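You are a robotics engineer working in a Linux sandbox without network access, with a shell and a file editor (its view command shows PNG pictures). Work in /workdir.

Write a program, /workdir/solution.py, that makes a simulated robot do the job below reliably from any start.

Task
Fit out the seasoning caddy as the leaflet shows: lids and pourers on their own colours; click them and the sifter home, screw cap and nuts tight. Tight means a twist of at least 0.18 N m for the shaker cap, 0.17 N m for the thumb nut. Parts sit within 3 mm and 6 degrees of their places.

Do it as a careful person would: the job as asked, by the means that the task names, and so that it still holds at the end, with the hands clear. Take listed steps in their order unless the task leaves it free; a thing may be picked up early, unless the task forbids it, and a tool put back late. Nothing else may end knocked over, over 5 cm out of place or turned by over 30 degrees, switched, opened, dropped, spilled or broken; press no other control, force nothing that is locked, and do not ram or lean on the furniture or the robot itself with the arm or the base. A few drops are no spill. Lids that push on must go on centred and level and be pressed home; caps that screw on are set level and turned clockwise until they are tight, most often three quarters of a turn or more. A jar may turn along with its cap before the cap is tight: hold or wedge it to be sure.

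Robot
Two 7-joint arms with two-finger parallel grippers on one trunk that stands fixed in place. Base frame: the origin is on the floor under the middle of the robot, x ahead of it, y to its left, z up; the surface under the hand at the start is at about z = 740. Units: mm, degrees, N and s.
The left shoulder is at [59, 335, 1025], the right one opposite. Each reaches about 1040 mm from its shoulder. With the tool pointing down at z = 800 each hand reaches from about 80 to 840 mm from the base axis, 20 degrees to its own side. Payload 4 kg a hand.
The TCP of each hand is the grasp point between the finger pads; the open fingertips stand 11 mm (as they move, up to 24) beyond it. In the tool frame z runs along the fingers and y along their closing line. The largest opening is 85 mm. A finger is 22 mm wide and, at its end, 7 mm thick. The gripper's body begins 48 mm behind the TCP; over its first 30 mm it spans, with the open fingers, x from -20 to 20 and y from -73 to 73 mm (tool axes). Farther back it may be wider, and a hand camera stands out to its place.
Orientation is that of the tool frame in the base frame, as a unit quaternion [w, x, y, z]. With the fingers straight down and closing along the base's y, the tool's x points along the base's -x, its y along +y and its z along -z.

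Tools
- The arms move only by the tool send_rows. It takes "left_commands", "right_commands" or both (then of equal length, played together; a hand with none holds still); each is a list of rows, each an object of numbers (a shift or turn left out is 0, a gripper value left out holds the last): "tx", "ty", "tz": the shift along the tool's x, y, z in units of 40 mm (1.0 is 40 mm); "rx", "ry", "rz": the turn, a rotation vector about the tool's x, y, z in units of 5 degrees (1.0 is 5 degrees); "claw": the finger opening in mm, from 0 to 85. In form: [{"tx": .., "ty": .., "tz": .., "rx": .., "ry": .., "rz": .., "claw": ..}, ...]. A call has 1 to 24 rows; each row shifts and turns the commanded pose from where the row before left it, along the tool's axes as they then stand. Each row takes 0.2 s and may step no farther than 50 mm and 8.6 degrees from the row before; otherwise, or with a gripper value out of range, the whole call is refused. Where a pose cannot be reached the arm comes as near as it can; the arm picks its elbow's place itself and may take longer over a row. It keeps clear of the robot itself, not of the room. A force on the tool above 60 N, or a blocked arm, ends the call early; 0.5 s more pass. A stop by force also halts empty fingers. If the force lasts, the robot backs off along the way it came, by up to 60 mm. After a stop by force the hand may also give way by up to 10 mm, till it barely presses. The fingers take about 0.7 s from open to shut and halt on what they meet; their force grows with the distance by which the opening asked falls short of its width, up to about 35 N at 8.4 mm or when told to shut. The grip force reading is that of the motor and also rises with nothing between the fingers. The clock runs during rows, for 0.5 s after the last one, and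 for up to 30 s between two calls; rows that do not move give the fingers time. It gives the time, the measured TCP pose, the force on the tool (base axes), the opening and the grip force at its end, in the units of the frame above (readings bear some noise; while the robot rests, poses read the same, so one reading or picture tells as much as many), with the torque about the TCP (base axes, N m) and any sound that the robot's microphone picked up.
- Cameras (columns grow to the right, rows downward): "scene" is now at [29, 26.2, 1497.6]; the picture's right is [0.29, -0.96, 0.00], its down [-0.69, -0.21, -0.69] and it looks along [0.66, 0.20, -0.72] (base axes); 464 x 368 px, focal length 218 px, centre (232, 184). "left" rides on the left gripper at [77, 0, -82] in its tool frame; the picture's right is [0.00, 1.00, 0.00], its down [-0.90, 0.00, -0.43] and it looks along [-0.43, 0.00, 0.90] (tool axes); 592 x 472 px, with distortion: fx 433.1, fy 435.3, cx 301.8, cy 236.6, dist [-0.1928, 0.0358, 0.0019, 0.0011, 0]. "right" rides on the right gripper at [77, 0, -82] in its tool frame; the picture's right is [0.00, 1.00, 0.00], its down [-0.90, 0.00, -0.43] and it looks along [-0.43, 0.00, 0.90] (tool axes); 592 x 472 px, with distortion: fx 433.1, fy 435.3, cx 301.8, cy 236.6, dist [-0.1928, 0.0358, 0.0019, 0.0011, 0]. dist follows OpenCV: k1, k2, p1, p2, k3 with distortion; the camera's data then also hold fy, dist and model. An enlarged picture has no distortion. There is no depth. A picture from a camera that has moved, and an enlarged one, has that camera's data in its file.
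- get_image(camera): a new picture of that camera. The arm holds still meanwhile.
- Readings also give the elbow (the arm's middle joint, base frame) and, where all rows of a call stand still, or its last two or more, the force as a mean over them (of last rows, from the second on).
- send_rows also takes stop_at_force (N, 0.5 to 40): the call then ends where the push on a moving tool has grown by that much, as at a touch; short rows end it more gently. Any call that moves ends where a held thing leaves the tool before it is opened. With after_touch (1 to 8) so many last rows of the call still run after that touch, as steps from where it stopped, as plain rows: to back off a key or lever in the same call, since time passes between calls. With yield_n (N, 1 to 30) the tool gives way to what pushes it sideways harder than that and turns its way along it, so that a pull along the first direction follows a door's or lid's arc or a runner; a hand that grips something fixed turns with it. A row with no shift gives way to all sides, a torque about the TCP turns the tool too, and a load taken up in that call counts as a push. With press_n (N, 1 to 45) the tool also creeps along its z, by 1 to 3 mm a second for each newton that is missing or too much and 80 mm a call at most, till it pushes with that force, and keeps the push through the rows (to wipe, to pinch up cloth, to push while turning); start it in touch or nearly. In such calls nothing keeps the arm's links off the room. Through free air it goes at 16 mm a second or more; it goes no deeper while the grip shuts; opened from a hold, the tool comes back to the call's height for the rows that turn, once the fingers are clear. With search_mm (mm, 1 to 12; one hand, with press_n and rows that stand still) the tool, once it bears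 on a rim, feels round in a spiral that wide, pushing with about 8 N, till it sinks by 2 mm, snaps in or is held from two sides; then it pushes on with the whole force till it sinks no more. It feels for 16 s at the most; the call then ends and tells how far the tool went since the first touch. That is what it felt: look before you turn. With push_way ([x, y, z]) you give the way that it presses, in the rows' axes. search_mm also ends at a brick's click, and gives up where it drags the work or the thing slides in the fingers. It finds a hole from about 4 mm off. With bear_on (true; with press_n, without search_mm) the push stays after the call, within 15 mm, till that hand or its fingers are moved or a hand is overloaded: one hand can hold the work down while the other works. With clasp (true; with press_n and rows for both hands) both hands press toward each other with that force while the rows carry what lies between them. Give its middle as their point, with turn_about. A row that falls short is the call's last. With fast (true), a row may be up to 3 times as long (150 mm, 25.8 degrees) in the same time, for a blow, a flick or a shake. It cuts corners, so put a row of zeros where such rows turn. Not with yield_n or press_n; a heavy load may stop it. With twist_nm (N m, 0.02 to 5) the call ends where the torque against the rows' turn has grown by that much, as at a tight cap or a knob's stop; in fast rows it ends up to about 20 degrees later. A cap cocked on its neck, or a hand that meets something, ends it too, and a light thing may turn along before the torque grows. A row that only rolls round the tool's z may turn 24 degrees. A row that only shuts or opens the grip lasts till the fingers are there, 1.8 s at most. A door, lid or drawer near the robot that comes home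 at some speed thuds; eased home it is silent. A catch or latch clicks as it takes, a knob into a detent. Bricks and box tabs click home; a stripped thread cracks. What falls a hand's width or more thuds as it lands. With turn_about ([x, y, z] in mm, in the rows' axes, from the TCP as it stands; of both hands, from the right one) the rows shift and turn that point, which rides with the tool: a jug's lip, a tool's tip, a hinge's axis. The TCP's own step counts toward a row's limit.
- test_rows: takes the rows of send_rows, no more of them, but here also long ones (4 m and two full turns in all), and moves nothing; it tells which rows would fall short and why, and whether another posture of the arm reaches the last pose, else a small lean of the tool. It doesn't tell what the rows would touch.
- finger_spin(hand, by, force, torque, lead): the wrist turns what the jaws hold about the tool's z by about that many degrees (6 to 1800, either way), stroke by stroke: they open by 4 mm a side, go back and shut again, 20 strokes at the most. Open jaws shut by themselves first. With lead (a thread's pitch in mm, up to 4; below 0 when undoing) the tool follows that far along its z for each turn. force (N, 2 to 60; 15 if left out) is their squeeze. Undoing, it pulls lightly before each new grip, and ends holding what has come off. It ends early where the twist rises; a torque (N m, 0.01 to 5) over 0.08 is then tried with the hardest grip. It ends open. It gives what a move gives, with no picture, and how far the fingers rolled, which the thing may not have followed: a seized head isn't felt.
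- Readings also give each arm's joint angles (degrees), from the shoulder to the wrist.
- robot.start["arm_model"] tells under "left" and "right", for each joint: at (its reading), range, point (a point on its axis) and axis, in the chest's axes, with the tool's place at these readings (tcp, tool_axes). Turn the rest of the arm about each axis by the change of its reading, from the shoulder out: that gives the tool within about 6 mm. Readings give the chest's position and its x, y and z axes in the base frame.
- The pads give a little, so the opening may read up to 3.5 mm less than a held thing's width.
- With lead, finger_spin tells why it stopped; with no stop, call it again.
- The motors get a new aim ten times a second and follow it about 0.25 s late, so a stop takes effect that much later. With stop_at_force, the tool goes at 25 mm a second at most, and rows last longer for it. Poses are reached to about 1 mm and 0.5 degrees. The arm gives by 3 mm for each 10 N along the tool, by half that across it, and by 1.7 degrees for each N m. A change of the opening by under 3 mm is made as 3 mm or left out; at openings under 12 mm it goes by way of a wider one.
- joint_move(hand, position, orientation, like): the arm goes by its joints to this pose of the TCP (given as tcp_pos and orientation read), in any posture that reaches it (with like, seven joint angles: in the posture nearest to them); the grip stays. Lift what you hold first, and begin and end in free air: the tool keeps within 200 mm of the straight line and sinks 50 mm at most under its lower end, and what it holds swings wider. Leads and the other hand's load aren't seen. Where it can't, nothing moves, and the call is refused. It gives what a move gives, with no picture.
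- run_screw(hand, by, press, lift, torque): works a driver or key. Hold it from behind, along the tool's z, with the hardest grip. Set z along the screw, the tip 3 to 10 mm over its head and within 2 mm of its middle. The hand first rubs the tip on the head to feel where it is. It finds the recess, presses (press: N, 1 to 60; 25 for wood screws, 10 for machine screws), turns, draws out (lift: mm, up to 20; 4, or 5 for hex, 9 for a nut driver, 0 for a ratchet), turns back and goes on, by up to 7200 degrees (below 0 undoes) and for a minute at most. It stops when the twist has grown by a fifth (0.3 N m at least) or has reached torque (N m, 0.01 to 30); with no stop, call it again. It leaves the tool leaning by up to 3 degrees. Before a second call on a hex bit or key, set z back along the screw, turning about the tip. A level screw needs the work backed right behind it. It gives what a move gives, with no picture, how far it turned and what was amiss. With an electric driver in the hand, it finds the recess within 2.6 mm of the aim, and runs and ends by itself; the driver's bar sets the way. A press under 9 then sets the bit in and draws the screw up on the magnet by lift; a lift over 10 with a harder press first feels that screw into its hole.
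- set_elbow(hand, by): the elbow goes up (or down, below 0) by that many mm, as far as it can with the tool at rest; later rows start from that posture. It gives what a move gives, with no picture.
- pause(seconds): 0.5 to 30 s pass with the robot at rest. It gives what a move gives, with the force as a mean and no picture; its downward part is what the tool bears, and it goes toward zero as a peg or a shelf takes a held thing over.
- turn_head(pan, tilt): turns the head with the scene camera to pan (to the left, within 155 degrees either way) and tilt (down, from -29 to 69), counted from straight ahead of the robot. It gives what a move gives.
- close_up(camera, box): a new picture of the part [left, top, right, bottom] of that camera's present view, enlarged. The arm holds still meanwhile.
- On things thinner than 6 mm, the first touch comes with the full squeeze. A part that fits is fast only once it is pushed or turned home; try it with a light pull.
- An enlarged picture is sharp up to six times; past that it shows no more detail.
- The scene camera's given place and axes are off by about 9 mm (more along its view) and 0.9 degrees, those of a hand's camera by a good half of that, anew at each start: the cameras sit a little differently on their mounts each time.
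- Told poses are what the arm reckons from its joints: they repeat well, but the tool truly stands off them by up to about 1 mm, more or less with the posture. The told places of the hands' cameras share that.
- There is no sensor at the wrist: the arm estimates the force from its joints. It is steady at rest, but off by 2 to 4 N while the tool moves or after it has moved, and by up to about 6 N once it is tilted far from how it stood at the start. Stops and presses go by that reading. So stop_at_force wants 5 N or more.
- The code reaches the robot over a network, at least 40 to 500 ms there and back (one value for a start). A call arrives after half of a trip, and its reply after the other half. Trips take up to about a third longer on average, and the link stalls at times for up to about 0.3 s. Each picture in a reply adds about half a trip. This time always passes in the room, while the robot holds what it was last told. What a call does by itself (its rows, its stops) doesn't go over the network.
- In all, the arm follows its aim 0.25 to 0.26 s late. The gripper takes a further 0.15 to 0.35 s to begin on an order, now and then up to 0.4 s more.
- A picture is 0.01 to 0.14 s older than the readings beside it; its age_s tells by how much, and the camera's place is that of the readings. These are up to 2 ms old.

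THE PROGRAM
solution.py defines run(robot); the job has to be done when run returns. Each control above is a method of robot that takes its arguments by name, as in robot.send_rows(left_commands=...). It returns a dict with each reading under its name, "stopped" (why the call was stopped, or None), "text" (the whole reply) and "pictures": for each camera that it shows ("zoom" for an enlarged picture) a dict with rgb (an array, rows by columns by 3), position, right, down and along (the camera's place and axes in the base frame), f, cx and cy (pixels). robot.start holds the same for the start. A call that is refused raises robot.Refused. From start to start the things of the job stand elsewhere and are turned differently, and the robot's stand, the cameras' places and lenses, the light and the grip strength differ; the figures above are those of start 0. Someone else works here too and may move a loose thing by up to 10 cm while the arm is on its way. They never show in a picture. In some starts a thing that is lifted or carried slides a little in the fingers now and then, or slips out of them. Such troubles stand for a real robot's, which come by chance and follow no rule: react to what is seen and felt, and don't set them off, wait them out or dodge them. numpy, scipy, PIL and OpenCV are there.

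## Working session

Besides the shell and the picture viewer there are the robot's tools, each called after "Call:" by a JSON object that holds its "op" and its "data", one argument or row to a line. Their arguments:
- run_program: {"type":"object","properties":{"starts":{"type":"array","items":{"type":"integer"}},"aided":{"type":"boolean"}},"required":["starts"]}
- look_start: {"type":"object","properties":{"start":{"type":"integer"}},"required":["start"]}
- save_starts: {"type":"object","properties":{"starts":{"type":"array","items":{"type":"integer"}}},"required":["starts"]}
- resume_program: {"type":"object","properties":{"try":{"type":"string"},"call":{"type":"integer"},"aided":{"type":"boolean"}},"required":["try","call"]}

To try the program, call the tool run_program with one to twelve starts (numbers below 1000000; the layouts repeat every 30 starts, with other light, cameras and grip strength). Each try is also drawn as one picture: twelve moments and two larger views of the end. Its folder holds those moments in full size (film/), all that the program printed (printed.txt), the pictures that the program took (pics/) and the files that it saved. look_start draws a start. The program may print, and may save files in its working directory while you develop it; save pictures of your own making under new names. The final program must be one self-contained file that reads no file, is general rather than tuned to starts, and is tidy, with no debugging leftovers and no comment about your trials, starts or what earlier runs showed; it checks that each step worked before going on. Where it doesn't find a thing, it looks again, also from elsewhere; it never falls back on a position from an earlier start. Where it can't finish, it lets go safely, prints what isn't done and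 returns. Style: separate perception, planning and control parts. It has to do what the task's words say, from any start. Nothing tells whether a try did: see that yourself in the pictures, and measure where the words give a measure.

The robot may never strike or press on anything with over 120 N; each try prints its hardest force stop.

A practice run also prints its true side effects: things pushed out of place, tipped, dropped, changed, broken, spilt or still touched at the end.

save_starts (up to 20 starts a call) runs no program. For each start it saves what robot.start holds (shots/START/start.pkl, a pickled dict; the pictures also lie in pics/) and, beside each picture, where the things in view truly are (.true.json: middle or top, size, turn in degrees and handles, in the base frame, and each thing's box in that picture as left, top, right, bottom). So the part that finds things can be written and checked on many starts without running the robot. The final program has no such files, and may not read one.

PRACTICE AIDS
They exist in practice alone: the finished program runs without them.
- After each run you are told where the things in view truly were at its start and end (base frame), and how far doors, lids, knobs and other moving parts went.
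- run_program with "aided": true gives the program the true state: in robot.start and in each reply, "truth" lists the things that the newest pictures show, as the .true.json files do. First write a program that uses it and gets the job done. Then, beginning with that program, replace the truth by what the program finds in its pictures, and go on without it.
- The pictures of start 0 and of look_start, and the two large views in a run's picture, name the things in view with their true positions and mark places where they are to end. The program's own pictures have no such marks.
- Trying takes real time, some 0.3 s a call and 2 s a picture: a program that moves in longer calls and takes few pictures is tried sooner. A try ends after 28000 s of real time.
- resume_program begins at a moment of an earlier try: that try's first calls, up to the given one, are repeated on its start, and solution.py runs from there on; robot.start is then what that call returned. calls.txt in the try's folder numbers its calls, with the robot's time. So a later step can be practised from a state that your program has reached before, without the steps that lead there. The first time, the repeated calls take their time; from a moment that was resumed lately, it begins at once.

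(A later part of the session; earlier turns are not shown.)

View /workdir/tmp/a.png

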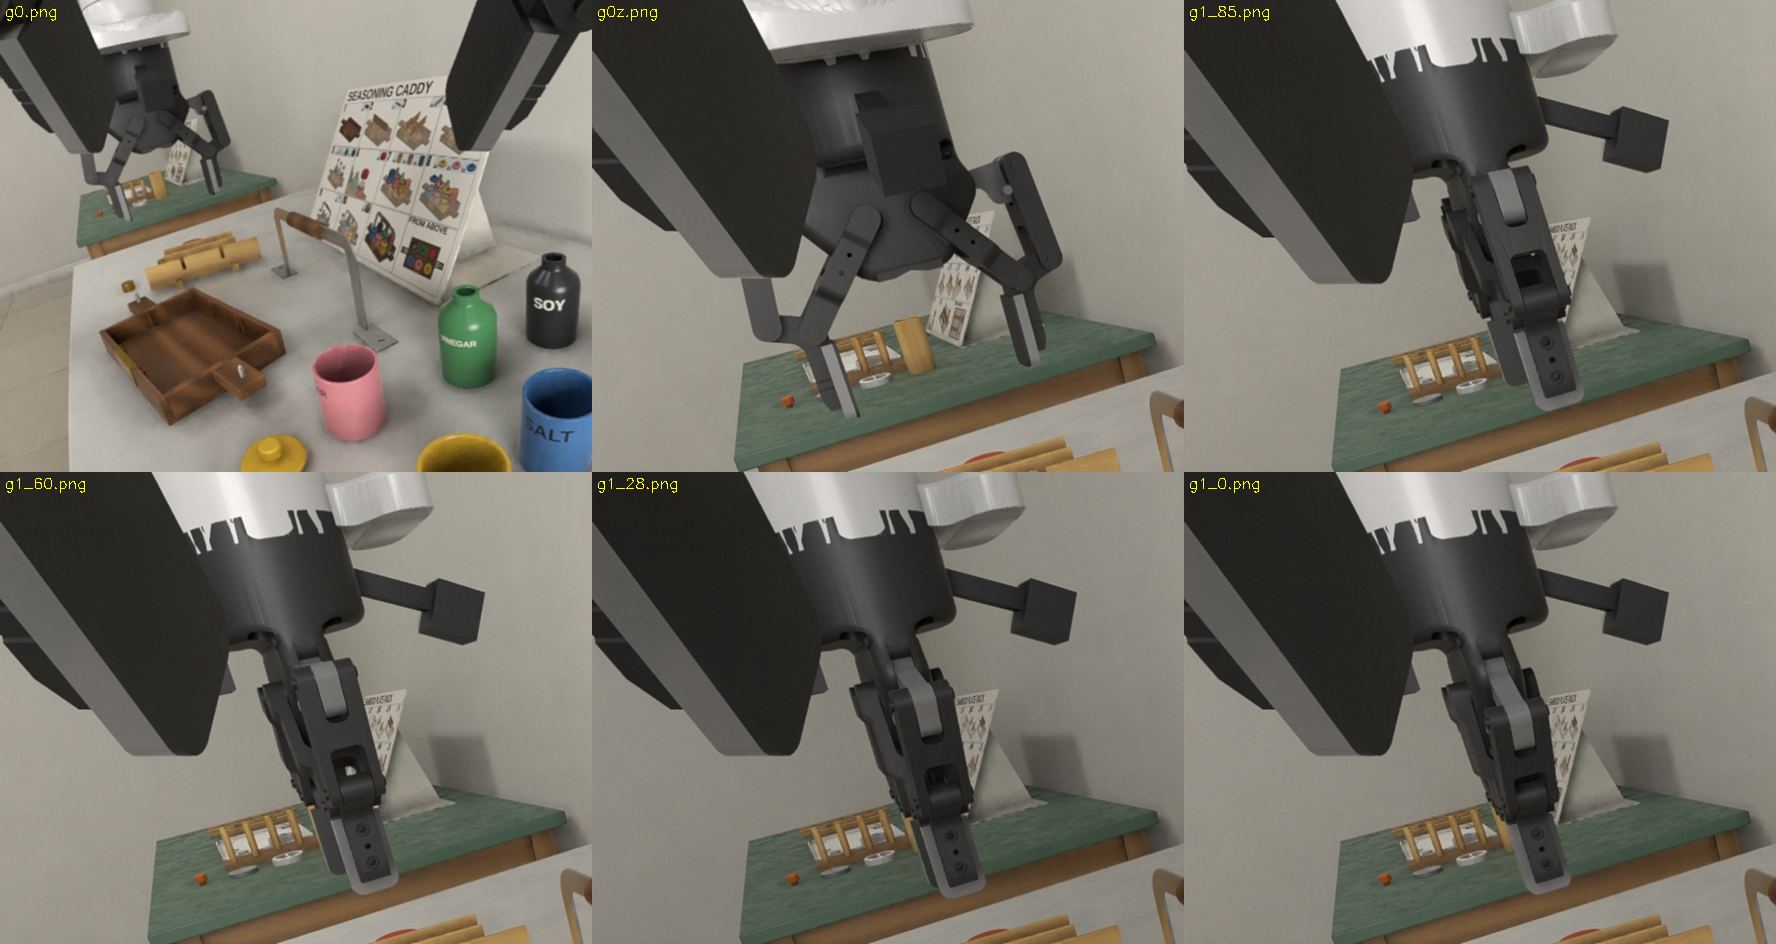

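View /workdir/tmp/b.png

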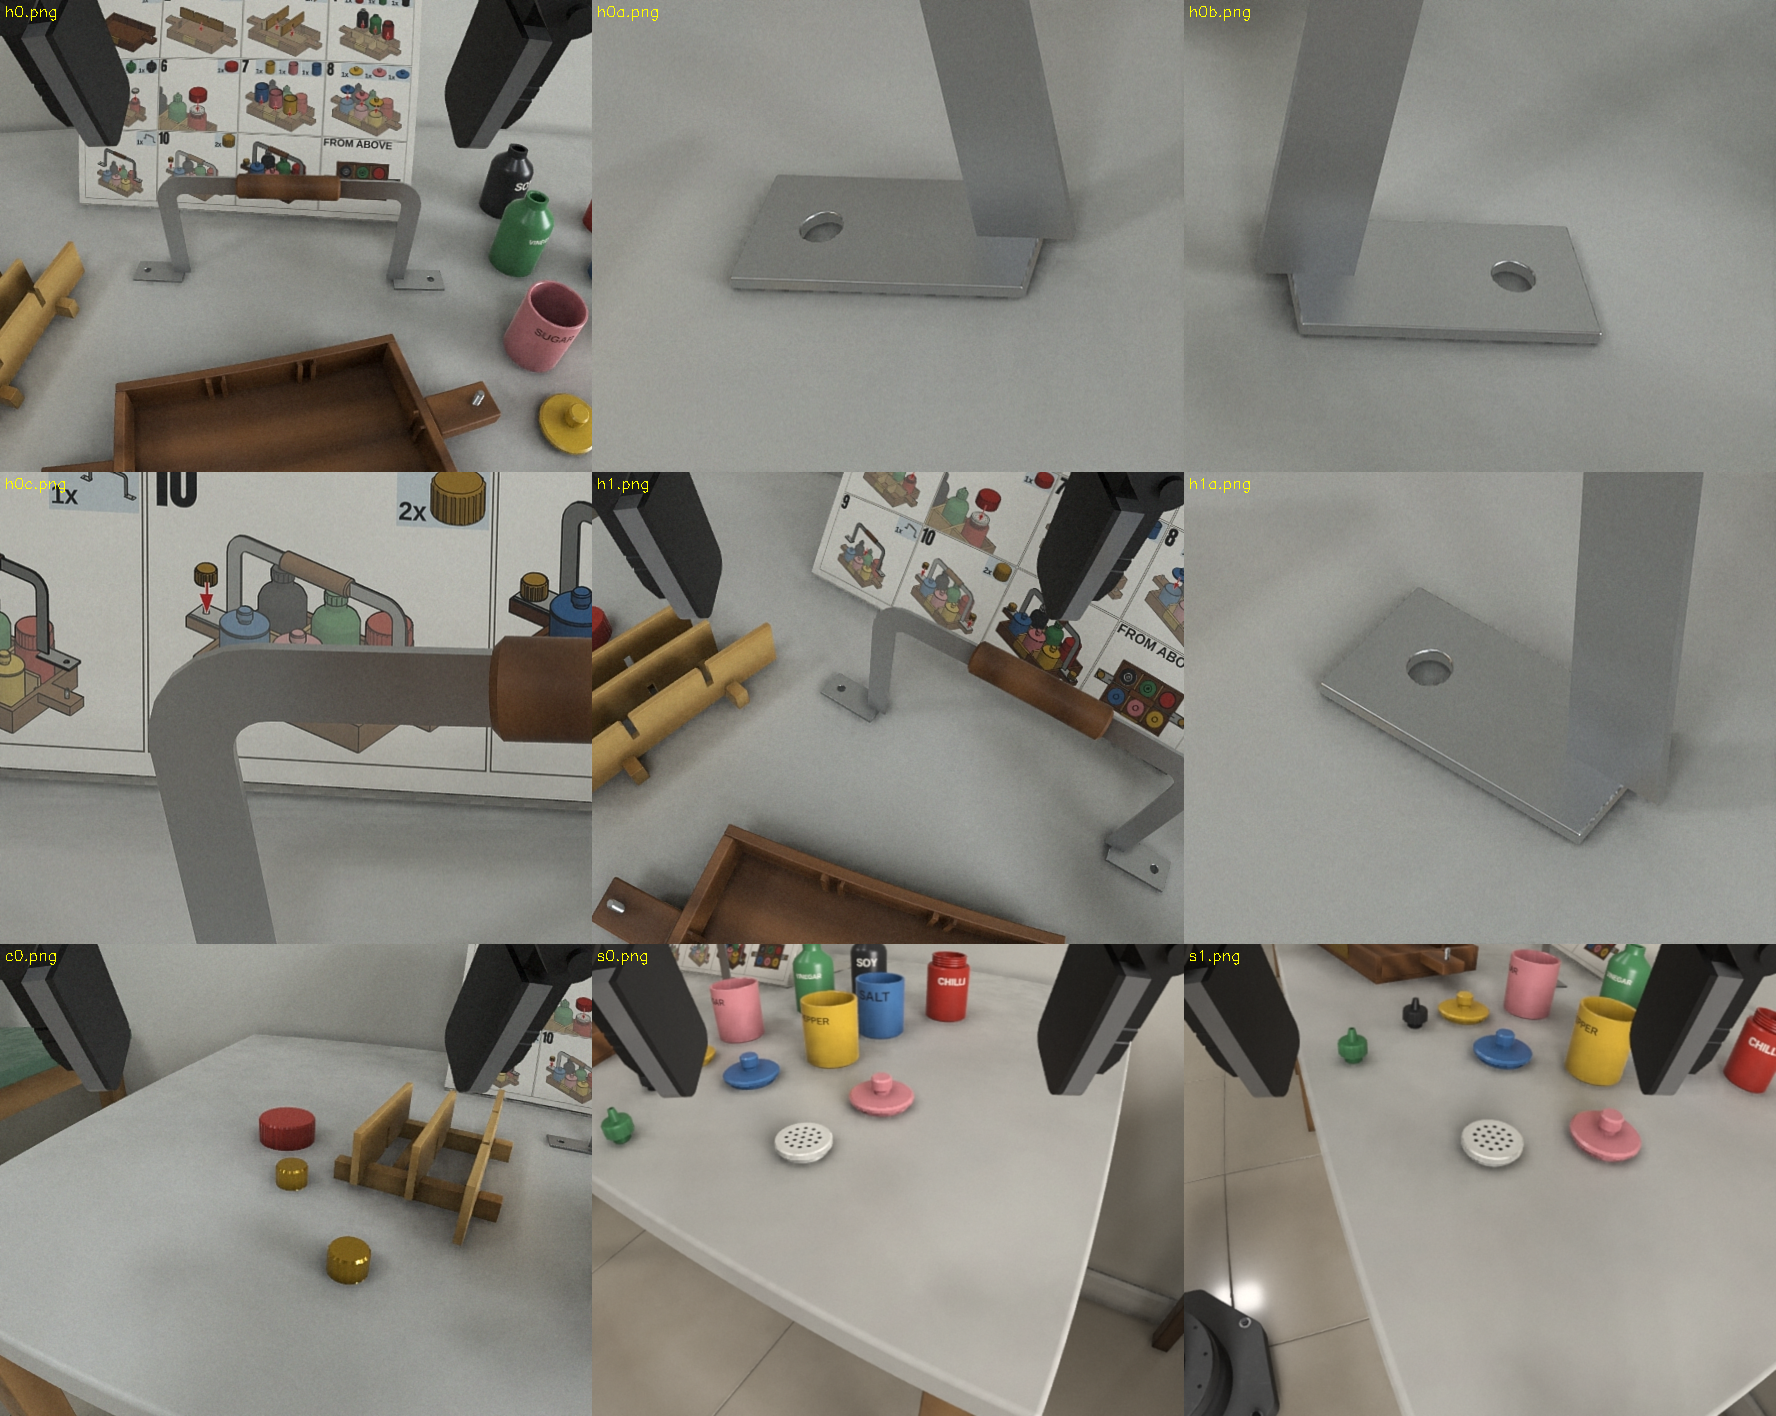

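```bash
cd /workdir; cat > dev/vis.py <<'E'
import numpy as np, cv2, pickle, json, glob
from scipy.spatial.transform import Rotation as Rot
def rv(v): return Rot.from_rotvec(np.asarray(v,float),degrees=True).as_matrix()
def rz(a): return rv([0,0,a])
class View:
    def __init__(s,p,mount=np.zeros(6)):
        s.rgb=p['rgb']; s.f=p['f']; s.fy=p.get('fy',p['f']); s.cx=p['cx']; s.cy=p['cy']
        s.dist=np.array(p['dist'],float) if p.get('dist') is not None else None
        u,_,vt=np.linalg.svd(np.array([p['right'],p['down'],p['along']],float).T)
        s.R0=u@vt; s.p0=np.array(p['position'],float); s.h,s.w=s.rgb.shape[:2]
        s.img=cv2.GaussianBlur(np.sqrt(s.rgb.astype(np.float32)/255)*255,(0,0),0.7)
        s.set(mount)
    def set(s,m):
        s.R=s.R0@rv(m[3:6]); s.p=s.p0+s.R0@np.asarray(m[:3])
    def project(s,P):
        q=(P-s.p)@s.R; z=np.maximum(q[...,2],1); x=q[...,0]/z; y=q[...,1]/z
        if s.dist is not None:
            k1,k2,p1,p2,k3=s.dist; r2=np.minimum(x*x+y*y,1.6); k=1+r2*(k1+r2*(k2+r2*k3))
            x,y=x*k+2*p1*x*y+p2*(r2+2*x*x),y*k+p1*(r2+2*y*y)+2*p2*x*y
        return np.stack([s.f*x+s.cx,s.fy*y+s.cy],-1)
    def ray(s,uv):
        uv=np.asarray(uv,float); xy=(uv-[s.cx,s.cy])/[s.f,s.fy]
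        if s.dist is not None:
            xy=cv2.undistortPointsIter(xy.reshape(-1,1,2),np.eye(3),s.dist,None,None,(3,30,1e-8)).reshape(xy.shape)
        return np.concatenate([xy,np.ones(xy.shape[:-1]+(1,))],-1)@s.R.T
    def plane(s,uv,z):
        d=s.ray(uv); return s.p+d*((z-s.p[2])/d[...,2:3])
def load(f,mount=np.zeros(6)): return View(pickle.load(open(f,'rb'))[0],mount)
def seg(a,b,n):
    a=np.array(a,float);b=np.array(b,float);t=(np.arange(n)+0.5)/n
    return a+t[:,None]*(b-a),np.tile((b-a)/np.linalg.norm(b-a),(n,1))
def hidden(P,eye,boxes,shrink=0.4):
    d=eye-P; d=np.where(np.abs(d)<1e-9,1e-9,d); out=np.zeros(len(P),bool)
    for b in boxes:
        lo=np.array(b[0::2])+shrink; hi=np.array(b[1::2])-shrink
        t0=(lo-P)/d; t1=(hi-P)/d
        a=np.minimum(t0,t1).max(1); c=np.maximum(t0,t1).min(1)
        out|=(c>np.maximum(a,0))&(a<1)
    return out
def measure(v,P,T,L):
    uv=v.project(P); t=v.project(P+T*0.1)-uv; t/=np.linalg.norm(t,axis=1,keepdims=True)+1e-9
    n=np.stack([t[:,1],-t[:,0]],1); s=np.arange(-L-1,L+1.01,0.5)
    prof=0
    for a in (-2,-1,0,1,2):
        g=(uv[:,None]+n[:,None]*s[None,:,None]+t[:,None]*a).astype(np.float32)
        prof=prof+cv2.remap(v.img,g[...,0],g[...,1],cv2.INTER_LINEAR,borderMode=cv2.BORDER_REPLICATE)/5
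    g=np.linalg.norm(prof[:,2:]-prof[:,:-2],axis=2); s=s[1:-1]
    peak=np.zeros_like(g,bool); peak[:,1:-1]=(g[:,1:-1]>=g[:,:-2])&(g[:,1:-1]>g[:,2:])
    sc=np.where(peak,g*np.exp(-0.5*(s/(0.6*L))**2),0); i=np.clip(sc.argmax(1),1,len(s)-2); k=np.arange(len(P))
    a,b,c=g[k,i-1],g[k,i],g[k,i+1]; off=s[i]+0.5*np.clip(0.5*(a-c)/np.minimum(a-2*b+c,-1e-6),-.5,.5)
    ok=(sc.max(1)>0)&(uv[:,0]>4)&(uv[:,0]<v.w-5)&(uv[:,1]>4)&(uv[:,1]<v.h-5)
    return uv+n*off[:,None],n,np.where(ok,b,0)
def fit(views,model,x0,free,Ls=(6,4,2,1,.7,.5,.5),prior={},verbose=True,pershift=0):
    """model(x,view)->P,T,vis in world; x dict. mount = keys m0..m5"""
    x=dict(x0)
    if pershift:
        for i,v in enumerate(views):
            for a in range(3):
                k='s%s_%d'%(v.group,a)
                if k not in x: x[k]=0.
                if k not in free: free=list(free)+[k]; prior={**prior,k:(0,pershift)}
    def setv(v,x):
        v.set(np.array([x.get('m%d'%i,0) for i in range(6)]))
        if pershift: v.p=v.p+[x['s%s_%d'%(v.group,a)] for a in range(3)]
        if 'df' in x:
            if not hasattr(v,'k0'): v.k0=(v.f,v.fy,v.cx,v.cy)
            v.f=v.k0[0]*(1+x['df']/100); v.fy=v.k0[1]*(1+x['df']/100)
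        if 'dc' in x:
            if not hasattr(v,'c0'): v.c0=(v.cx,v.cy)
            v.cx=v.c0[0]+x['dc']; v.cy=v.c0[1]+x['dc']
    for L in Ls:
        obs=[]
        for v in views:
            setv(v,x); P,T,vis=model(x,v); dist=np.linalg.norm(P.mean(0)-v.p); px=v.f/dist
            q,n,g=measure(v,P,T,max(L*px,2.0)); ok=vis&(g>2.5)
            obs.append((q[ok],n[ok],np.minimum(g[ok]/15,1),ok,px))
        def res(x):
            out=[]
            for v,(q,n,w,ok,px) in zip(views,obs):
                setv(v,x); P=model(x,v)[0][ok]; out.append(((v.project(P)-q)*n).sum(1)/px)
            return np.concatenate(out)
        w0=np.concatenate([o[2]*min(o[4],4) for o in obs])
        r=res(x); J=np.stack([(res({**x,k:x[k]+0.01})-r)/0.01 for k in free],1); dx=np.zeros(len(free))
        pw=np.array([1/prior[k][1]**2 if k in prior else 1e-4 for k in free]); pr=np.array([x[k]-prior[k][0] if k in prior else 0 for k in free])
        for it in range(8):
            e=r+J@dx; w=w0/(1+(e/(0.3*L))**2)**2
            H=J.T@(J*w[:,None])+np.diag(pw); dx=-np.linalg.solve(H,J.T@(w*r)+pw*pr)
        for k,d in zip(free,dx): x[k]+=d
    e=res(x); sd=np.sqrt(np.diag(np.linalg.inv(H)))
    if verbose:
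        print('n',len(e),'med',np.median(np.abs(e)).round(3),' '.join('%s=%.2f(%.2f)'%(k,x[k],s) for k,s in zip(free,sd)))
    return x
def draw(views,model,x,out,cols=3,flip=True):
    ims=[]
    for v in views:
        P,T,vis=model(x,v); im=v.rgb[...,::-1].copy()
        for u in v.project(P[vis]):
            if abs(u).max()<2000: cv2.circle(im,tuple(np.round(u*16).astype(int)),10,(255,255,0),-1,cv2.LINE_AA,4)
        ims.append(im[::-1,::-1] if flip else im)
    while len(ims)%cols: ims.append(np.zeros_like(ims[0]))
    cv2.imwrite(out,np.vstack([np.hstack(ims[i:i+cols]) for i in range(0,len(ims),cols)]))
E
cat > dev/m1.py <<'E'
import sys; sys.path.insert(0,'dev')
from vis import *
def tray(x,v):
    g=type('o',(),x); S=[];B=[]
    Lo,Wo,Li,Wi,H,F,Ew,El,He,Eb=g.Lo,g.Wo,g.Li,g.Wi,g.H,g.F,g.Ew,g.El,g.He,g.Eb
    for s in (1,-1):
        B+=[(-Lo,Lo,*sorted((s*Wi,s*Wo)),0,H),(*sorted((s*Li,s*Lo)),-Wo,Wo,0,H),(*sorted((s*Lo,s*El)),-Ew,Ew,Eb,He)]
        for t in (1,-1):
            S+=[seg((t*35,s*Wo,H),(t*Lo,s*Wo,H),20),seg((t*45,s*Wi,H),(t*Li,s*Wi,H),20),seg((s*Lo,t*Ew,H),(s*Lo,t*Wo,H),20),seg((s*Li,t*10,H),(s*Li,t*Wi,H),20)]
            S+=[seg((s*Lo,t*Ew,He),(s*(El-2),t*Ew,He),15),seg((s*Lo,t*Ew,Eb),(s*(El-2),t*Ew,Eb),10),seg((s*Lo,t*Wo,2),(s*Lo,t*Wo,H-2),8)]
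            S+=[seg((t*35,s*Wo,0),(t*Lo,s*Wo,0),20),seg((s*Lo,t*Ew,0),(s*Lo,t*Wo,0),10)]
            S+=[seg((t*45,s*Wi,F),(t*Li,s*Wi,F),10),seg((s*Li,t*10,F),(s*Li,t*Wi,F),10)]
        S+=[seg((s*El,-Ew+2,He),(s*El,Ew-2,He),12),seg((s*El,-Ew+2,Eb),(s*El,Ew-2,Eb),6)]
    B+=[(-Lo,Lo,-Wo,Wo,0,F)]
    R=rz(g.yaw); o=np.array([g.x,g.y,740.]); eye=(v.p-o)@R
    for s in (1,-1):
        c=np.array([s*g.Sx,0,0]); d=(eye-c)[:2]; d=d/np.linalg.norm(d); n=np.array([-d[1],d[0],0])
        for t in (1,-1): S+=[seg(c+t*n*g.Sr+[0,0,He+1],c+t*n*g.Sr+[0,0,g.Sz-2],8)]
        a=np.arctan2(-d[1],-d[0])+np.linspace(-.7,.7,6); S+=[(c+np.stack([np.cos(a)*(g.Sr-.7),np.sin(a)*(g.Sr-.7),a*0+g.Sz],1),np.stack([-np.sin(a),np.cos(a),a*0],1))]
    P=np.vstack([s[0] for s in S]);T=np.vstack([s[1] for s in S])
    return P@R.T+o,T@R.T,~hidden(P,eye,B)
if __name__=='__main__':
    R='runs/004_start0/'
    vs=[]
    for k in range(3):
        for s in ['','_a','_b','_c','_d']:
            v=load(R+'tray%d%s.pkl'%(k,s)); v.group=k; vs.append(v)
    x=dict(x=569,y=213,yaw=-77,Lo=113,Wo=78,Li=105,Wi=70,H=34,F=6,Ew=16,El=166,He=34,Eb=20,Sx=152,Sr=3,Sz=48,m0=0,m1=0,m2=0,m3=0,m4=0,m5=0)
    wide=vs[::5]
    M=['m%d'%i for i in range(6)]
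    x=fit(wide,tray,x,M[:3],Ls=(8,8,6,4),prior={k:(0,5) for k in M[:3]})
    x=fit(wide,tray,x,M+['x','y','yaw'],Ls=(6,4,3,2,2))
    x=fit(wide,tray,x,list(x),Ls=(4,3,2,2,1.5))
    x=fit(vs,tray,x,list(x),Ls=(2,2,1,1,.7))
    draw([vs[i] for i in (0,1,2,4,5,7,10,11,13)],tray,x,'tmp/a.png')
    x=fit(vs,tray,x,list(x),Ls=(1,.7,.7,.5),pershift=0.5)
    x=fit(vs,tray,{**x,'df':0,'dc':0},list(x)+['df','dc'],Ls=(1,.7,.7,.5),pershift=0.5)
E
time python3 dev/m1.py
```

```text
n 1657 med 0.868 m0=-2.51(0.05) m1=-2.08(0.04) m2=8.38(0.11)
n 1649 med 0.312 m0=59.36(6.45) m1=11.24(2.72) m2=13.29(1.38) m3=0.09(0.07) m4=-12.22(1.38) m5=24.59(2.92) x=568.09(0.05) y=213.97(0.07) yaw=-104.50(3.24)
n 1633 med 2.396 x=567.99(0.09) y=215.03(0.10) yaw=-76.29(3.21) Lo=131.55(6.24) Wo=90.46(4.26) Li=123.70(5.88) Wi=82.20(3.87) H=-0.18(0.45) F=-18.95(100.00) Ew=17.59(0.83) El=192.64(9.08) He=-0.29(0.46) Eb=-0.29(0.48) Sx=171.57(8.09) Sr=0.99(0.15) Sz=20.60(1.23) m0=2.19(7.29) m1=-17.81(1.17) m2=-10.99(15.97) m3=0.21(0.09) m4=-0.12(1.36) m5=-0.84(2.90)
n 1191 med 0.98 x=568.96(0.59) y=215.87(0.50) yaw=-95.85(12.89) Lo=199.98(23.85) Wo=138.06(16.40) Li=137.60(16.32) Wi=91.93(10.95) H=1.71(1.39) F=-18.95(100.00) Ew=26.67(3.21) El=294.06(34.97) He=-1.85(1.66) Eb=-1.80(1.71) Sx=260.89(31.14) Sr=0.78(0.21) Sz=31.68(4.12) m0=71.57(52.37) m1=-18.66(14.98) m2=-185.98(60.56) m3=-0.57(0.25) m4=-8.48(5.55) m5=16.81(11.62)Traceback (most recent call last):
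  File "/workdir/dev/m1.py", line 35, in <module>
    draw([vs[i] for i in (0,1,2,4,5,7,10,11,13)],tray,x,'tmp/a.png')
    ~~~~^^^^^^^^^^^^^^^^^^^^^^^^^^^^^^^^^^^^^^^^^^^^^^^^^^^^^^^^^^^^
  File "/workdir/dev/vis.py", line 101, in draw
    cv2.imwrite(out,np.vstack([np.hstack(ims[i:i+cols]) for i in range(0,len(ims),cols)]))
                               ~~~~~~~~~^^^^^^^^^^^^^^^
    return _nx.concatenate(arrs, 1, dtype=dtype, casting=casting)
           ~~~~~~~~~~~~~~~^^^^^^^^^^^^^^^^^^^^^^^^^^^^^^^^^^^^^^^
ValueError: all the input array dimensions except for the concatenation axis must match exactly, but along dimension 0, the array at index 0 has size 472 and the array at index 1 has size 476

real	0m3.645s
user	0m3.743s
sys	0m0.124s
```

View /workdir/tmp/a.png

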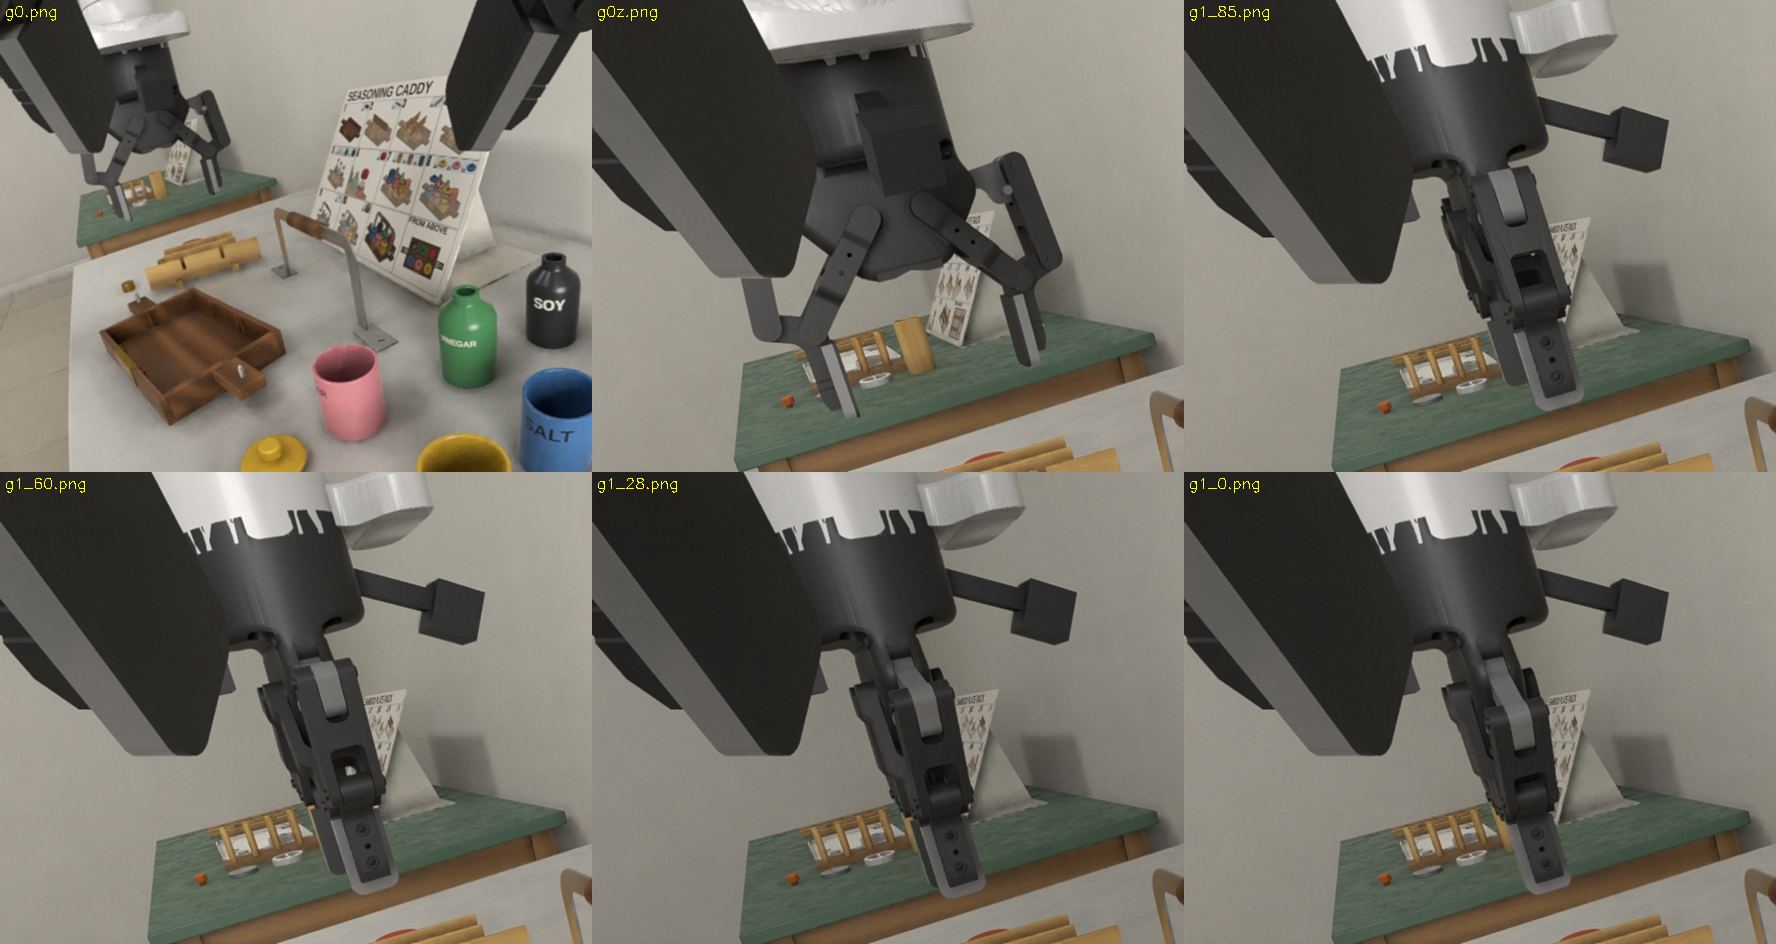

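```bash
cd /workdir; sed -i 's/ims.append(im\[::-1,::-1\] if flip else im)/ims.append(cv2.resize(im[::-1,::-1] if flip else im,(592,472)))/' dev/vis.py
python3 - <<'E'
s=open('/workdir/dev/m1.py').read()
s=s[:s.index("    x=fit(wide,tray,x,M[:3]")]+'''    pr={**{k:(0,5) for k in M[:3]},**{k:(0,.5) for k in M[3:]},'yaw':(-77,.05),'El':(166,.01),'Wo':(78,.01),'Lo':(113,.01)}
    x=fit(wide,tray,x,M+['x','y','yaw','H','He'],Ls=(8,8,6,4,3,2),prior=pr)
    D=[k for k in x if k!='F']
    x=fit(wide,tray,x,D,Ls=(3,2,2,1.5),prior=pr)
    x=fit(vs,tray,x,D,Ls=(2,2,1,1,.7),prior=pr)
    draw([vs[i] for i in (0,1,2,4,5,7,10,11,13)],tray,x,'tmp/a.png')
    del pr['Lo'],pr['Wo']
    x=fit(vs,tray,x,list(x),Ls=(1,.7,.7,.5),pershift=0.5,prior=pr)
    x=fit(vs,tray,{**x,'df':0,'dc':0},list(x)+['df','dc'],Ls=(1,.7,.7,.5),pershift=0.5,prior=pr)
'''
open('/workdir/dev/m1.py','w').write(s)
E
time python3 dev/m1.py
```

```text
n 1649 med 0.262 m0=0.90(0.39) m1=0.42(0.36) m2=8.91(0.22) m3=0.49(0.06) m4=-0.48(0.07) m5=-0.25(0.05) x=567.89(0.04) y=214.48(0.05) yaw=-77.00(0.05) H=31.86(0.23) He=31.19(0.27)
n 1640 med 0.235 x=567.77(0.04) y=214.47(0.05) yaw=-77.00(0.05) Lo=113.00(0.01) Wo=78.00(0.01) Li=105.76(0.10) Wi=70.59(0.07) H=33.25(0.31) Ew=15.42(0.11) El=166.00(0.01) He=33.27(0.36) Eb=19.58(0.61) Sx=151.90(0.24) Sr=2.11(0.14) Sz=53.29(0.60) m0=0.20(0.42) m1=-0.39(0.41) m2=6.86(0.33) m3=0.25(0.07) m4=-0.37(0.07) m5=-0.23(0.05)
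n 2781 med 0.223 x=567.83(0.03) y=214.52(0.03) yaw=-77.00(0.05) Lo=113.00(0.01) Wo=78.00(0.01) Li=105.24(0.05) Wi=70.43(0.06) H=32.84(0.19) Ew=15.85(0.06) El=166.00(0.01) He=32.53(0.22) Eb=21.09(0.38) Sx=151.50(0.14) Sr=2.03(0.08) Sz=53.45(0.35) m0=0.67(0.28) m1=0.88(0.29) m2=7.69(0.20) m3=0.54(0.05) m4=-0.49(0.05) m5=-0.26(0.05)
n 2726 med 0.193 x=567.73(0.31) y=214.49(0.31) yaw=-77.00(0.05) Lo=113.15(0.13) Wo=78.06(0.10) Li=105.33(0.12) Wi=70.42(0.09) H=32.90(0.83) F=6.24(0.83) Ew=15.85(0.06) El=166.00(0.01) He=32.79(0.82) Eb=21.31(0.86) Sx=151.69(0.19) Sr=2.04(0.08) Sz=53.65(0.87) m0=0.68(0.45) m1=0.38(0.57) m2=7.33(0.82) m3=0.45(0.05) m4=-0.48(0.06) m5=-0.27(0.05) s0_0=0.04(0.43) s0_1=-0.08(0.43) s0_2=0.01(0.30) s1_0=-0.11(0.36) s1_1=0.06(0.36) s1_2=-0.44(0.31) s2_0=0.07(0.43) s2_1=0.02(0.43) s2_2=0.37(0.30)
n 2715 med 0.126 x=568.36(50.01) y=213.89(50.02) yaw=-77.00(0.05) Lo=113.11(0.12) Wo=78.04(0.10) Li=105.28(0.12) Wi=70.23(0.10) H=32.21(0.73) F=5.62(0.74) Ew=15.86(0.06) El=166.00(0.01) He=31.95(0.70) Eb=20.61(0.75) Sx=151.75(0.19) Sr=2.03(0.09) Sz=52.74(0.75) m0=-0.07(4.98) m1=-0.01(4.98) m2=0.06(4.98) m3=0.44(0.06) m4=-0.48(0.05) m5=-0.27(0.05) s0_0=3.98(50.26) s0_1=0.72(50.26) s0_2=-7.76(5.09) s1_0=-0.96(50.14) s1_1=2.87(50.14) s1_2=-8.28(5.09) s2_0=-2.50(50.27) s2_1=-1.98(50.27) s2_2=-7.27(5.10) df=-0.17(0.38) dc=-0.61(0.10)
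real	0m8.849s
user	0m10.279s
sys	0m0.092s
```

View /workdir/tmp/a.png

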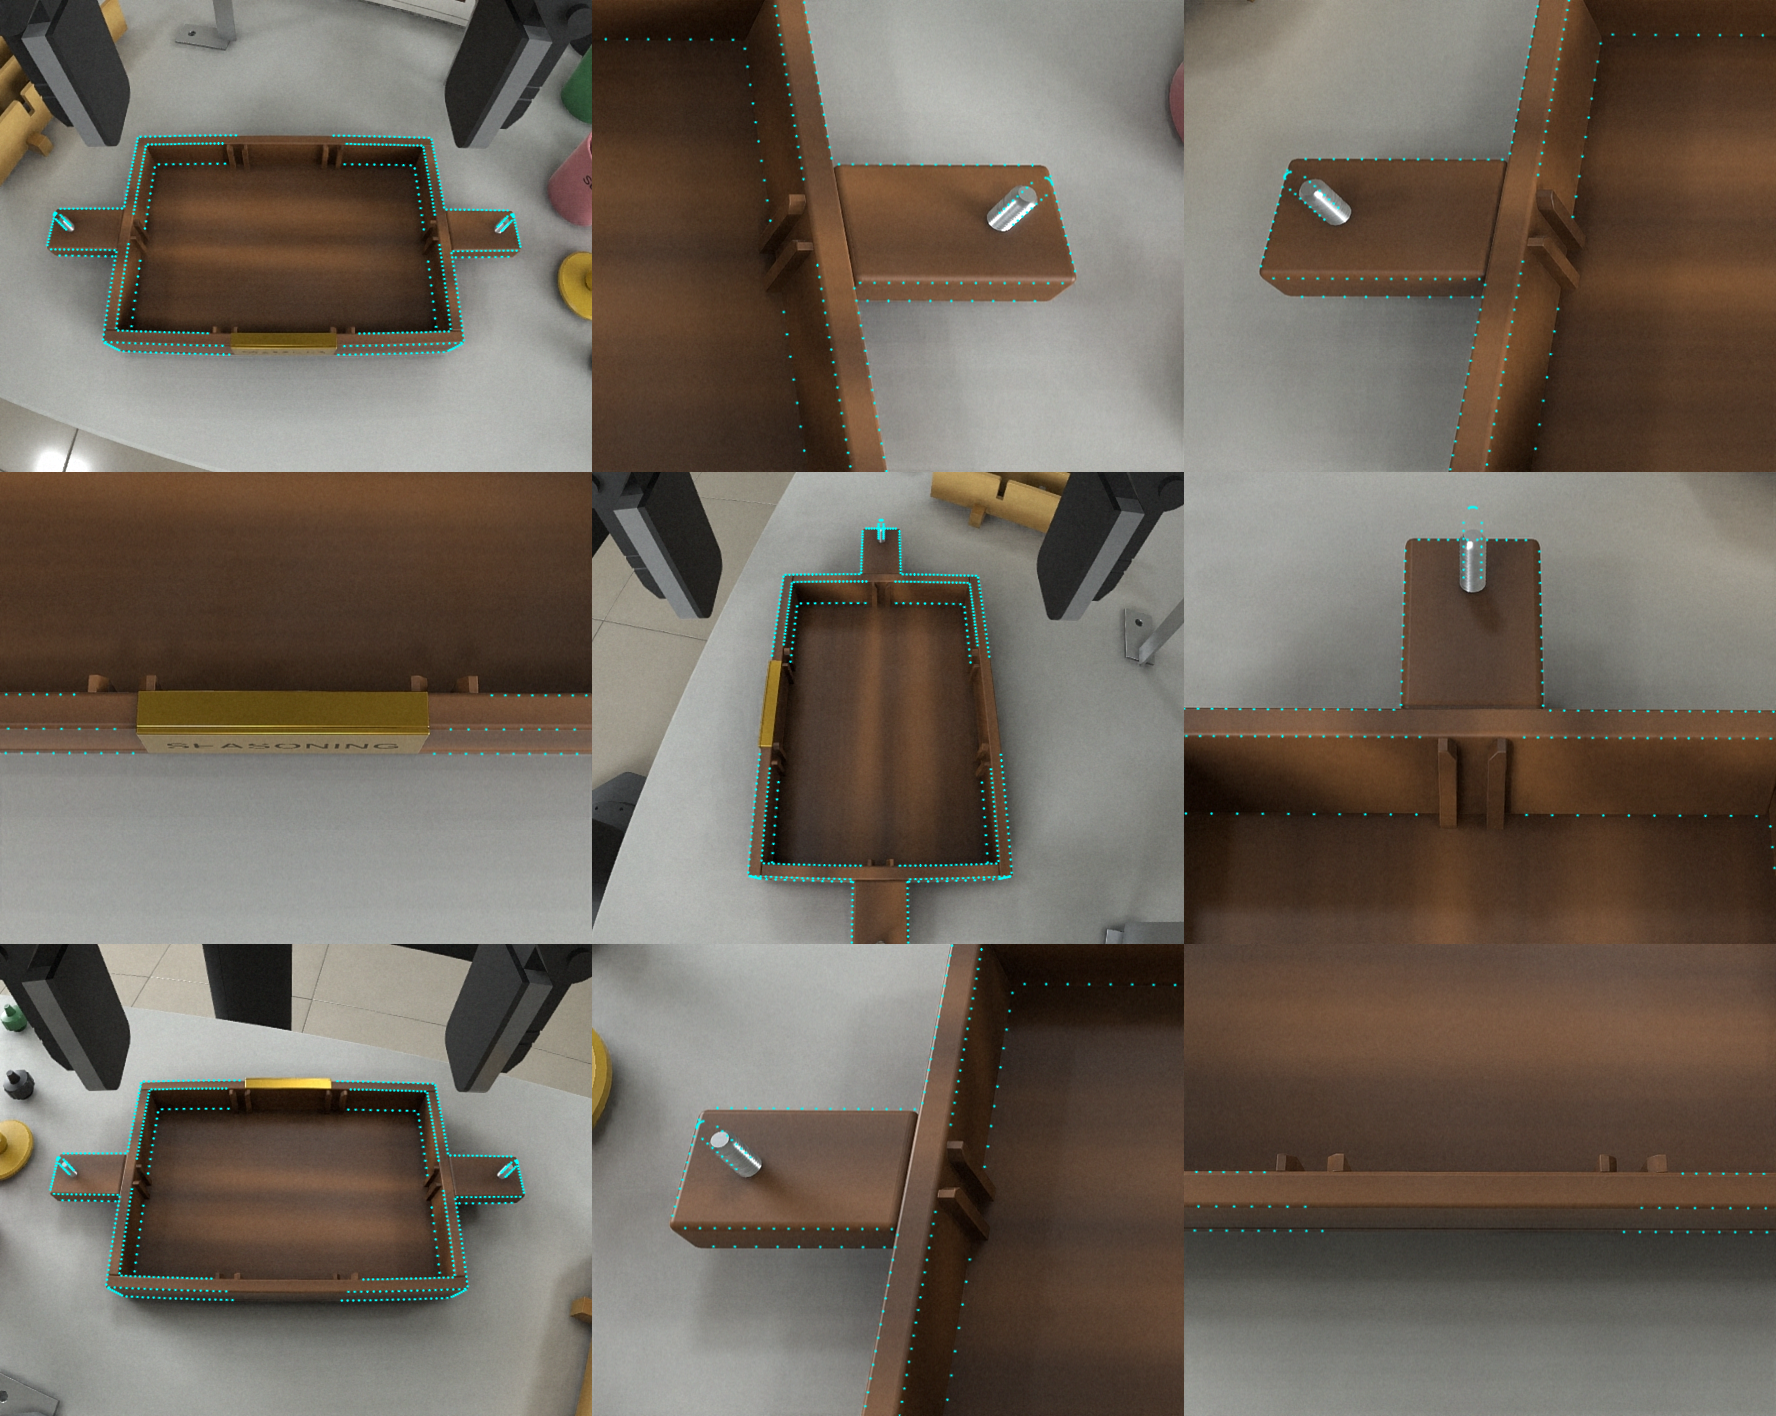

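```bash
cd /workdir; sed -i "s/s.cx=p\['cx'\]; s.cy=p\['cy'\]/s.cx=p['cx']-.5; s.cy=p['cy']-.5/" dev/vis.py
cat > dev/base.py <<'E'
import numpy as np, cv2, pickle, os, sys, time
from scipy.spatial.transform import Rotation as Rot
def rv(v): return Rot.from_rotvec(np.asarray(v,float),degrees=True).as_matrix()
def vec(R): return Rot.from_matrix(R).as_rotvec(degrees=True)
def rz(a): return rv([0,0,a])
DOWN=np.diag([-1.,1,-1])
def down(yaw=0,pitch=0):
    "pitch>0: the tool leans so that it points the way the camera looks"
    return rz(yaw)@rv([0,-pitch,0])@DOWN
def split(R):
    z=R[:,2]; ax=np.cross([0,0,-1.],z); s=np.linalg.norm(ax)
    t=ax/s*np.degrees(np.arctan2(s,-z[2])) if s>1e-9 else np.zeros(3)
    M=rv(t).T@R@DOWN
    return np.degrees(np.arctan2(M[1,0],M[0,0])),t
def near(a,b): return b+(a-b+180)%360-180
class Arm:
    def __init__(s,robot,side):
        s.r=robot; s.side=side; s.sg=1 if side=='left' else -1; s.last=robot.start
        s.sh=np.array([59,335*s.sg,1025.]); s.sync()
    def rd(s,k): return s.last[s.side+'_'+k]
    def pose(s):
        q=s.rd('orientation'); return np.array(s.rd('tcp_pos'),float),Rot.from_quat([*q[1:],q[0]]).as_matrix()
    def sync(s): s.p,s.R=s.pose()
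    def az(s,p): return np.degrees(np.arctan2(p[1]-s.sh[1],p[0]-s.sh[0]))
    def rows(s,p,R,step=45,ang=8):
        y0,t0=split(s.R); y1,t1=split(R)
        y0=near(y0,s.az(s.p)+s.sg*165); y1=near(y1,s.az(p)+s.sg*165)
        n=int(max(1,np.ceil(np.linalg.norm(p-s.p)/step),np.ceil(np.hypot(y1-y0,np.linalg.norm(t1-t0))/ang)))
        out=[];pa,Ra=s.p,s.R
        for k in np.arange(1,n+1)/n:
            pb=s.p+(p-s.p)*k; Rb=rv(t0+(t1-t0)*k)@rz(y0+(y1-y0)*k)@DOWN
            out.append(dict(zip(('tx','ty','tz','rx','ry','rz'),map(float,[*(Ra.T@(pb-pa)/40),*(vec(Ra.T@Rb)/5)]))));pa,Ra=pb,Rb
        return out
    def send(s,rows,**k):
        for i in range(0,len(rows),24):
            s.last=s.r.send_rows(**{s.side+'_commands':rows[i:i+24]},**k)
            if s.last['stopped']: print('STOP',s.last['stopped']);break
        return s.last
    def st(s,tag=''):
        print(tag,s.side,'t',s.last['t'],s.rd('tcp_pos'),'F',s.rd('force'),'M',s.rd('moment'),'w',s.rd('opening'),s.rd('grip_force'),[l for l in s.last['text'].split('\n') if not l.startswith(('t:','left_','right_','chest','head','left j','right j'))])
    def go(s,p,R=None,step=45,claw=None,quiet=False,**k):
        p=np.array(p,float); R=s.R if R is None else R
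        rows=s.rows(p,R,step)
        if claw is not None: rows[0]['claw']=claw
        s.send(rows,**k); s.p,s.R=p,R
        p1,R1=s.pose()
        if not quiet: print('go',s.side,np.round(p,1),'err',np.round(p1-p,1),np.round(vec(R1@R.T),2),'t',s.last['t'],'F',s.rd('force'),'J',np.round(s.rd('joint angles')))
        if s.last['stopped'] or np.linalg.norm(p1-p)>2.5 or k.get('press_n'): s.sync()
        return s.last
    def claw(s,w): s.send([{'claw':w}]); s.st('claw %s'%w)
    def pic(s,name,box=None):
        r=s.r.get_image(camera=s.side) if box is None else s.r.close_up(camera=s.side,box=box)
        p=r['pictures'][s.side if box is None else 'zoom']
        pickle.dump((p,s.pose(),s.rd('opening')),open(name+'.pkl','wb'))
        cv2.imwrite(name+'.png',p['rgb'][...,::-1])
        return r
    def look(s,target,dist,yaw=0,pitch=0,**k):
        R=down(yaw,pitch)
        along=R@np.array([-0.43,0,0.903]); cam=np.array(target,float)-along*dist
        return s.go(cam-R@np.array([77,0,-82.]),R,**k)
    def zoom(s,name,pt,size):
        p,R=s.pose(); cam=p+R@np.array([77,0,-82.])
        Rc=np.array([[0,1,0],[-0.903,0,-0.43],[-0.43,0,0.903]])@R.T
        q=Rc@(np.array(pt,float)-cam); x,y=q[0]/q[2],q[1]/q[2]
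        r2=x*x+y*y; k=1-0.1928*r2+0.0358*r2*r2
        u,v=433.1*x*k+301.8,435.3*y*k+236.6
        w=max(433*size/q[2]/2,592/12); hh=w*472/592
        u=np.clip(u,w,592-w); v=np.clip(v,hh,472-hh)
        return s.pic(name,[float(u-w),float(v-hh),float(u+w),float(v+hh)])
E
cat > dev/e4.py <<'E'
def run(robot):
    L=Arm(robot,'left'); R=Arm(robot,'right')
    tr={t['name']:t for t in robot.start['truth']}
    T=np.array(tr['caddy tray']['centre']); ty=tr['caddy tray']['yaw']; u=rz(ty)[:,0]; v=rz(ty)[:,1]
    k=0
    for yaw in (20,110,200,290):
        L.go([T[0],T[1],960],down(yaw)); L.pic('cal%d'%k); k+=1
    for d,yaw,pitch,dist in [((0,0),270,25,330),((0,0),180,-25,330),((0,0),90,25,330),((0,40),100,0,230),((0,-40),20,20,260)]:
        L.look(T+[*d,0],dist,yaw,pitch); L.pic('cal%d'%k)
        L.zoom('cal%d_a'%k,T+u*125+[0,0,10],110);L.zoom('cal%d_b'%k,T-u*125+[0,0,10],110);L.zoom('cal%d_c'%k,T+v*70+[0,0,0],110); k+=1
    # leaflet, from above panel
    L.look([950,130,800],330,0,15); L.pic('leaf')
    L.zoom('leaf_a',[935,110,790],110)
    H=np.array(tr['carrying handle']['centre'])
    for j,(yaw,pitch) in enumerate([(10,35),(50,15),(10,0)]):
        L.look(H,380,yaw,pitch); L.pic('h%d'%j); L.zoom('h%d_a'%j,H+[0,140,-55],90); L.zoom('h%d_b'%j,H+[0,-140,-55],90); L.zoom('h%d_c'%j,H+[0,85,45],110)
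    for j,(yaw,pitch) in enumerate([(30,35),(120,10),(200,-25)]):
        L.look([600,580,750],300,yaw,pitch); L.pic('c%d'%j)
        for nm,P,sz in [('cap',[640,595,750],90),('nut',[588,567,748],70),('nutb',[520,525,748],70)]:
            L.zoom('c%d_%s'%(j,nm),P,sz)
    L.go([500,450,1000],down(60))
    for j,(yaw,pitch) in enumerate([(45-360,10),(10,15)]):
        R.look(T,430,yaw+(0 if j else -180),pitch if j else -55); R.pic('rcal%d'%j)
    for j,(yaw,pitch,dist) in enumerate([(-10,42,280),(-180,-35,260)]):
        for nm,P in [('pour',[529,-40,755]),('lid',[589,-120,753]),('pot',[667,-162,775]),('cruet',[792,-46,790]),('shaker',[855,-211,790]),('sift',[524,-238,745])]:
            if j==1 and nm in('cruet','shaker'): R.look(P,300,-160,-55)
            else: R.look(P,dist,yaw if nm!='sift' or j else -60,pitch)
            R.zoom(nm+str(j),P,130 if nm in('pot','cruet','shaker') else 75)
E
cat dev/base.py dev/e4.py > solution.py; python3 - <<'E'
import sys; sys.path.insert(0,'/workdir/dev')
from vis import *
d=pickle.load(open('/workdir/shots/0/start.pkl','rb'))
print(View(d['pictures']['right']).plane([[433,125]],749))
v=load('/workdir/runs/003_start0/l0.pkl'); print(v.plane([[591-183,471-213]],758),v.plane([[591-208,471-288],[591-277,471-381]],756))
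E
```

```text
[[ 513.75385874 -233.6057785   749.        ]]
[[684.73029866 625.63451647 758.        ]] [[607.8453811  594.71343288 756.        ]
 [524.92388603 530.29995345 756.        ]]
```

```bash
cd /workdir; sed -i "s/\[640,595,750\]/[682,622,750]/; s/\[588,567,748\]/[606,592,748]/; s/\[520,525,748\]/[523,528,748]/; s/\[524,-238,745\]/[514,-234,745]/; s/L.look(\[600,580,750\]/L.look([600,590,750]/" dev/e4.py; cat dev/base.py dev/e4.py > solution.py
```

```text
(no output)
```

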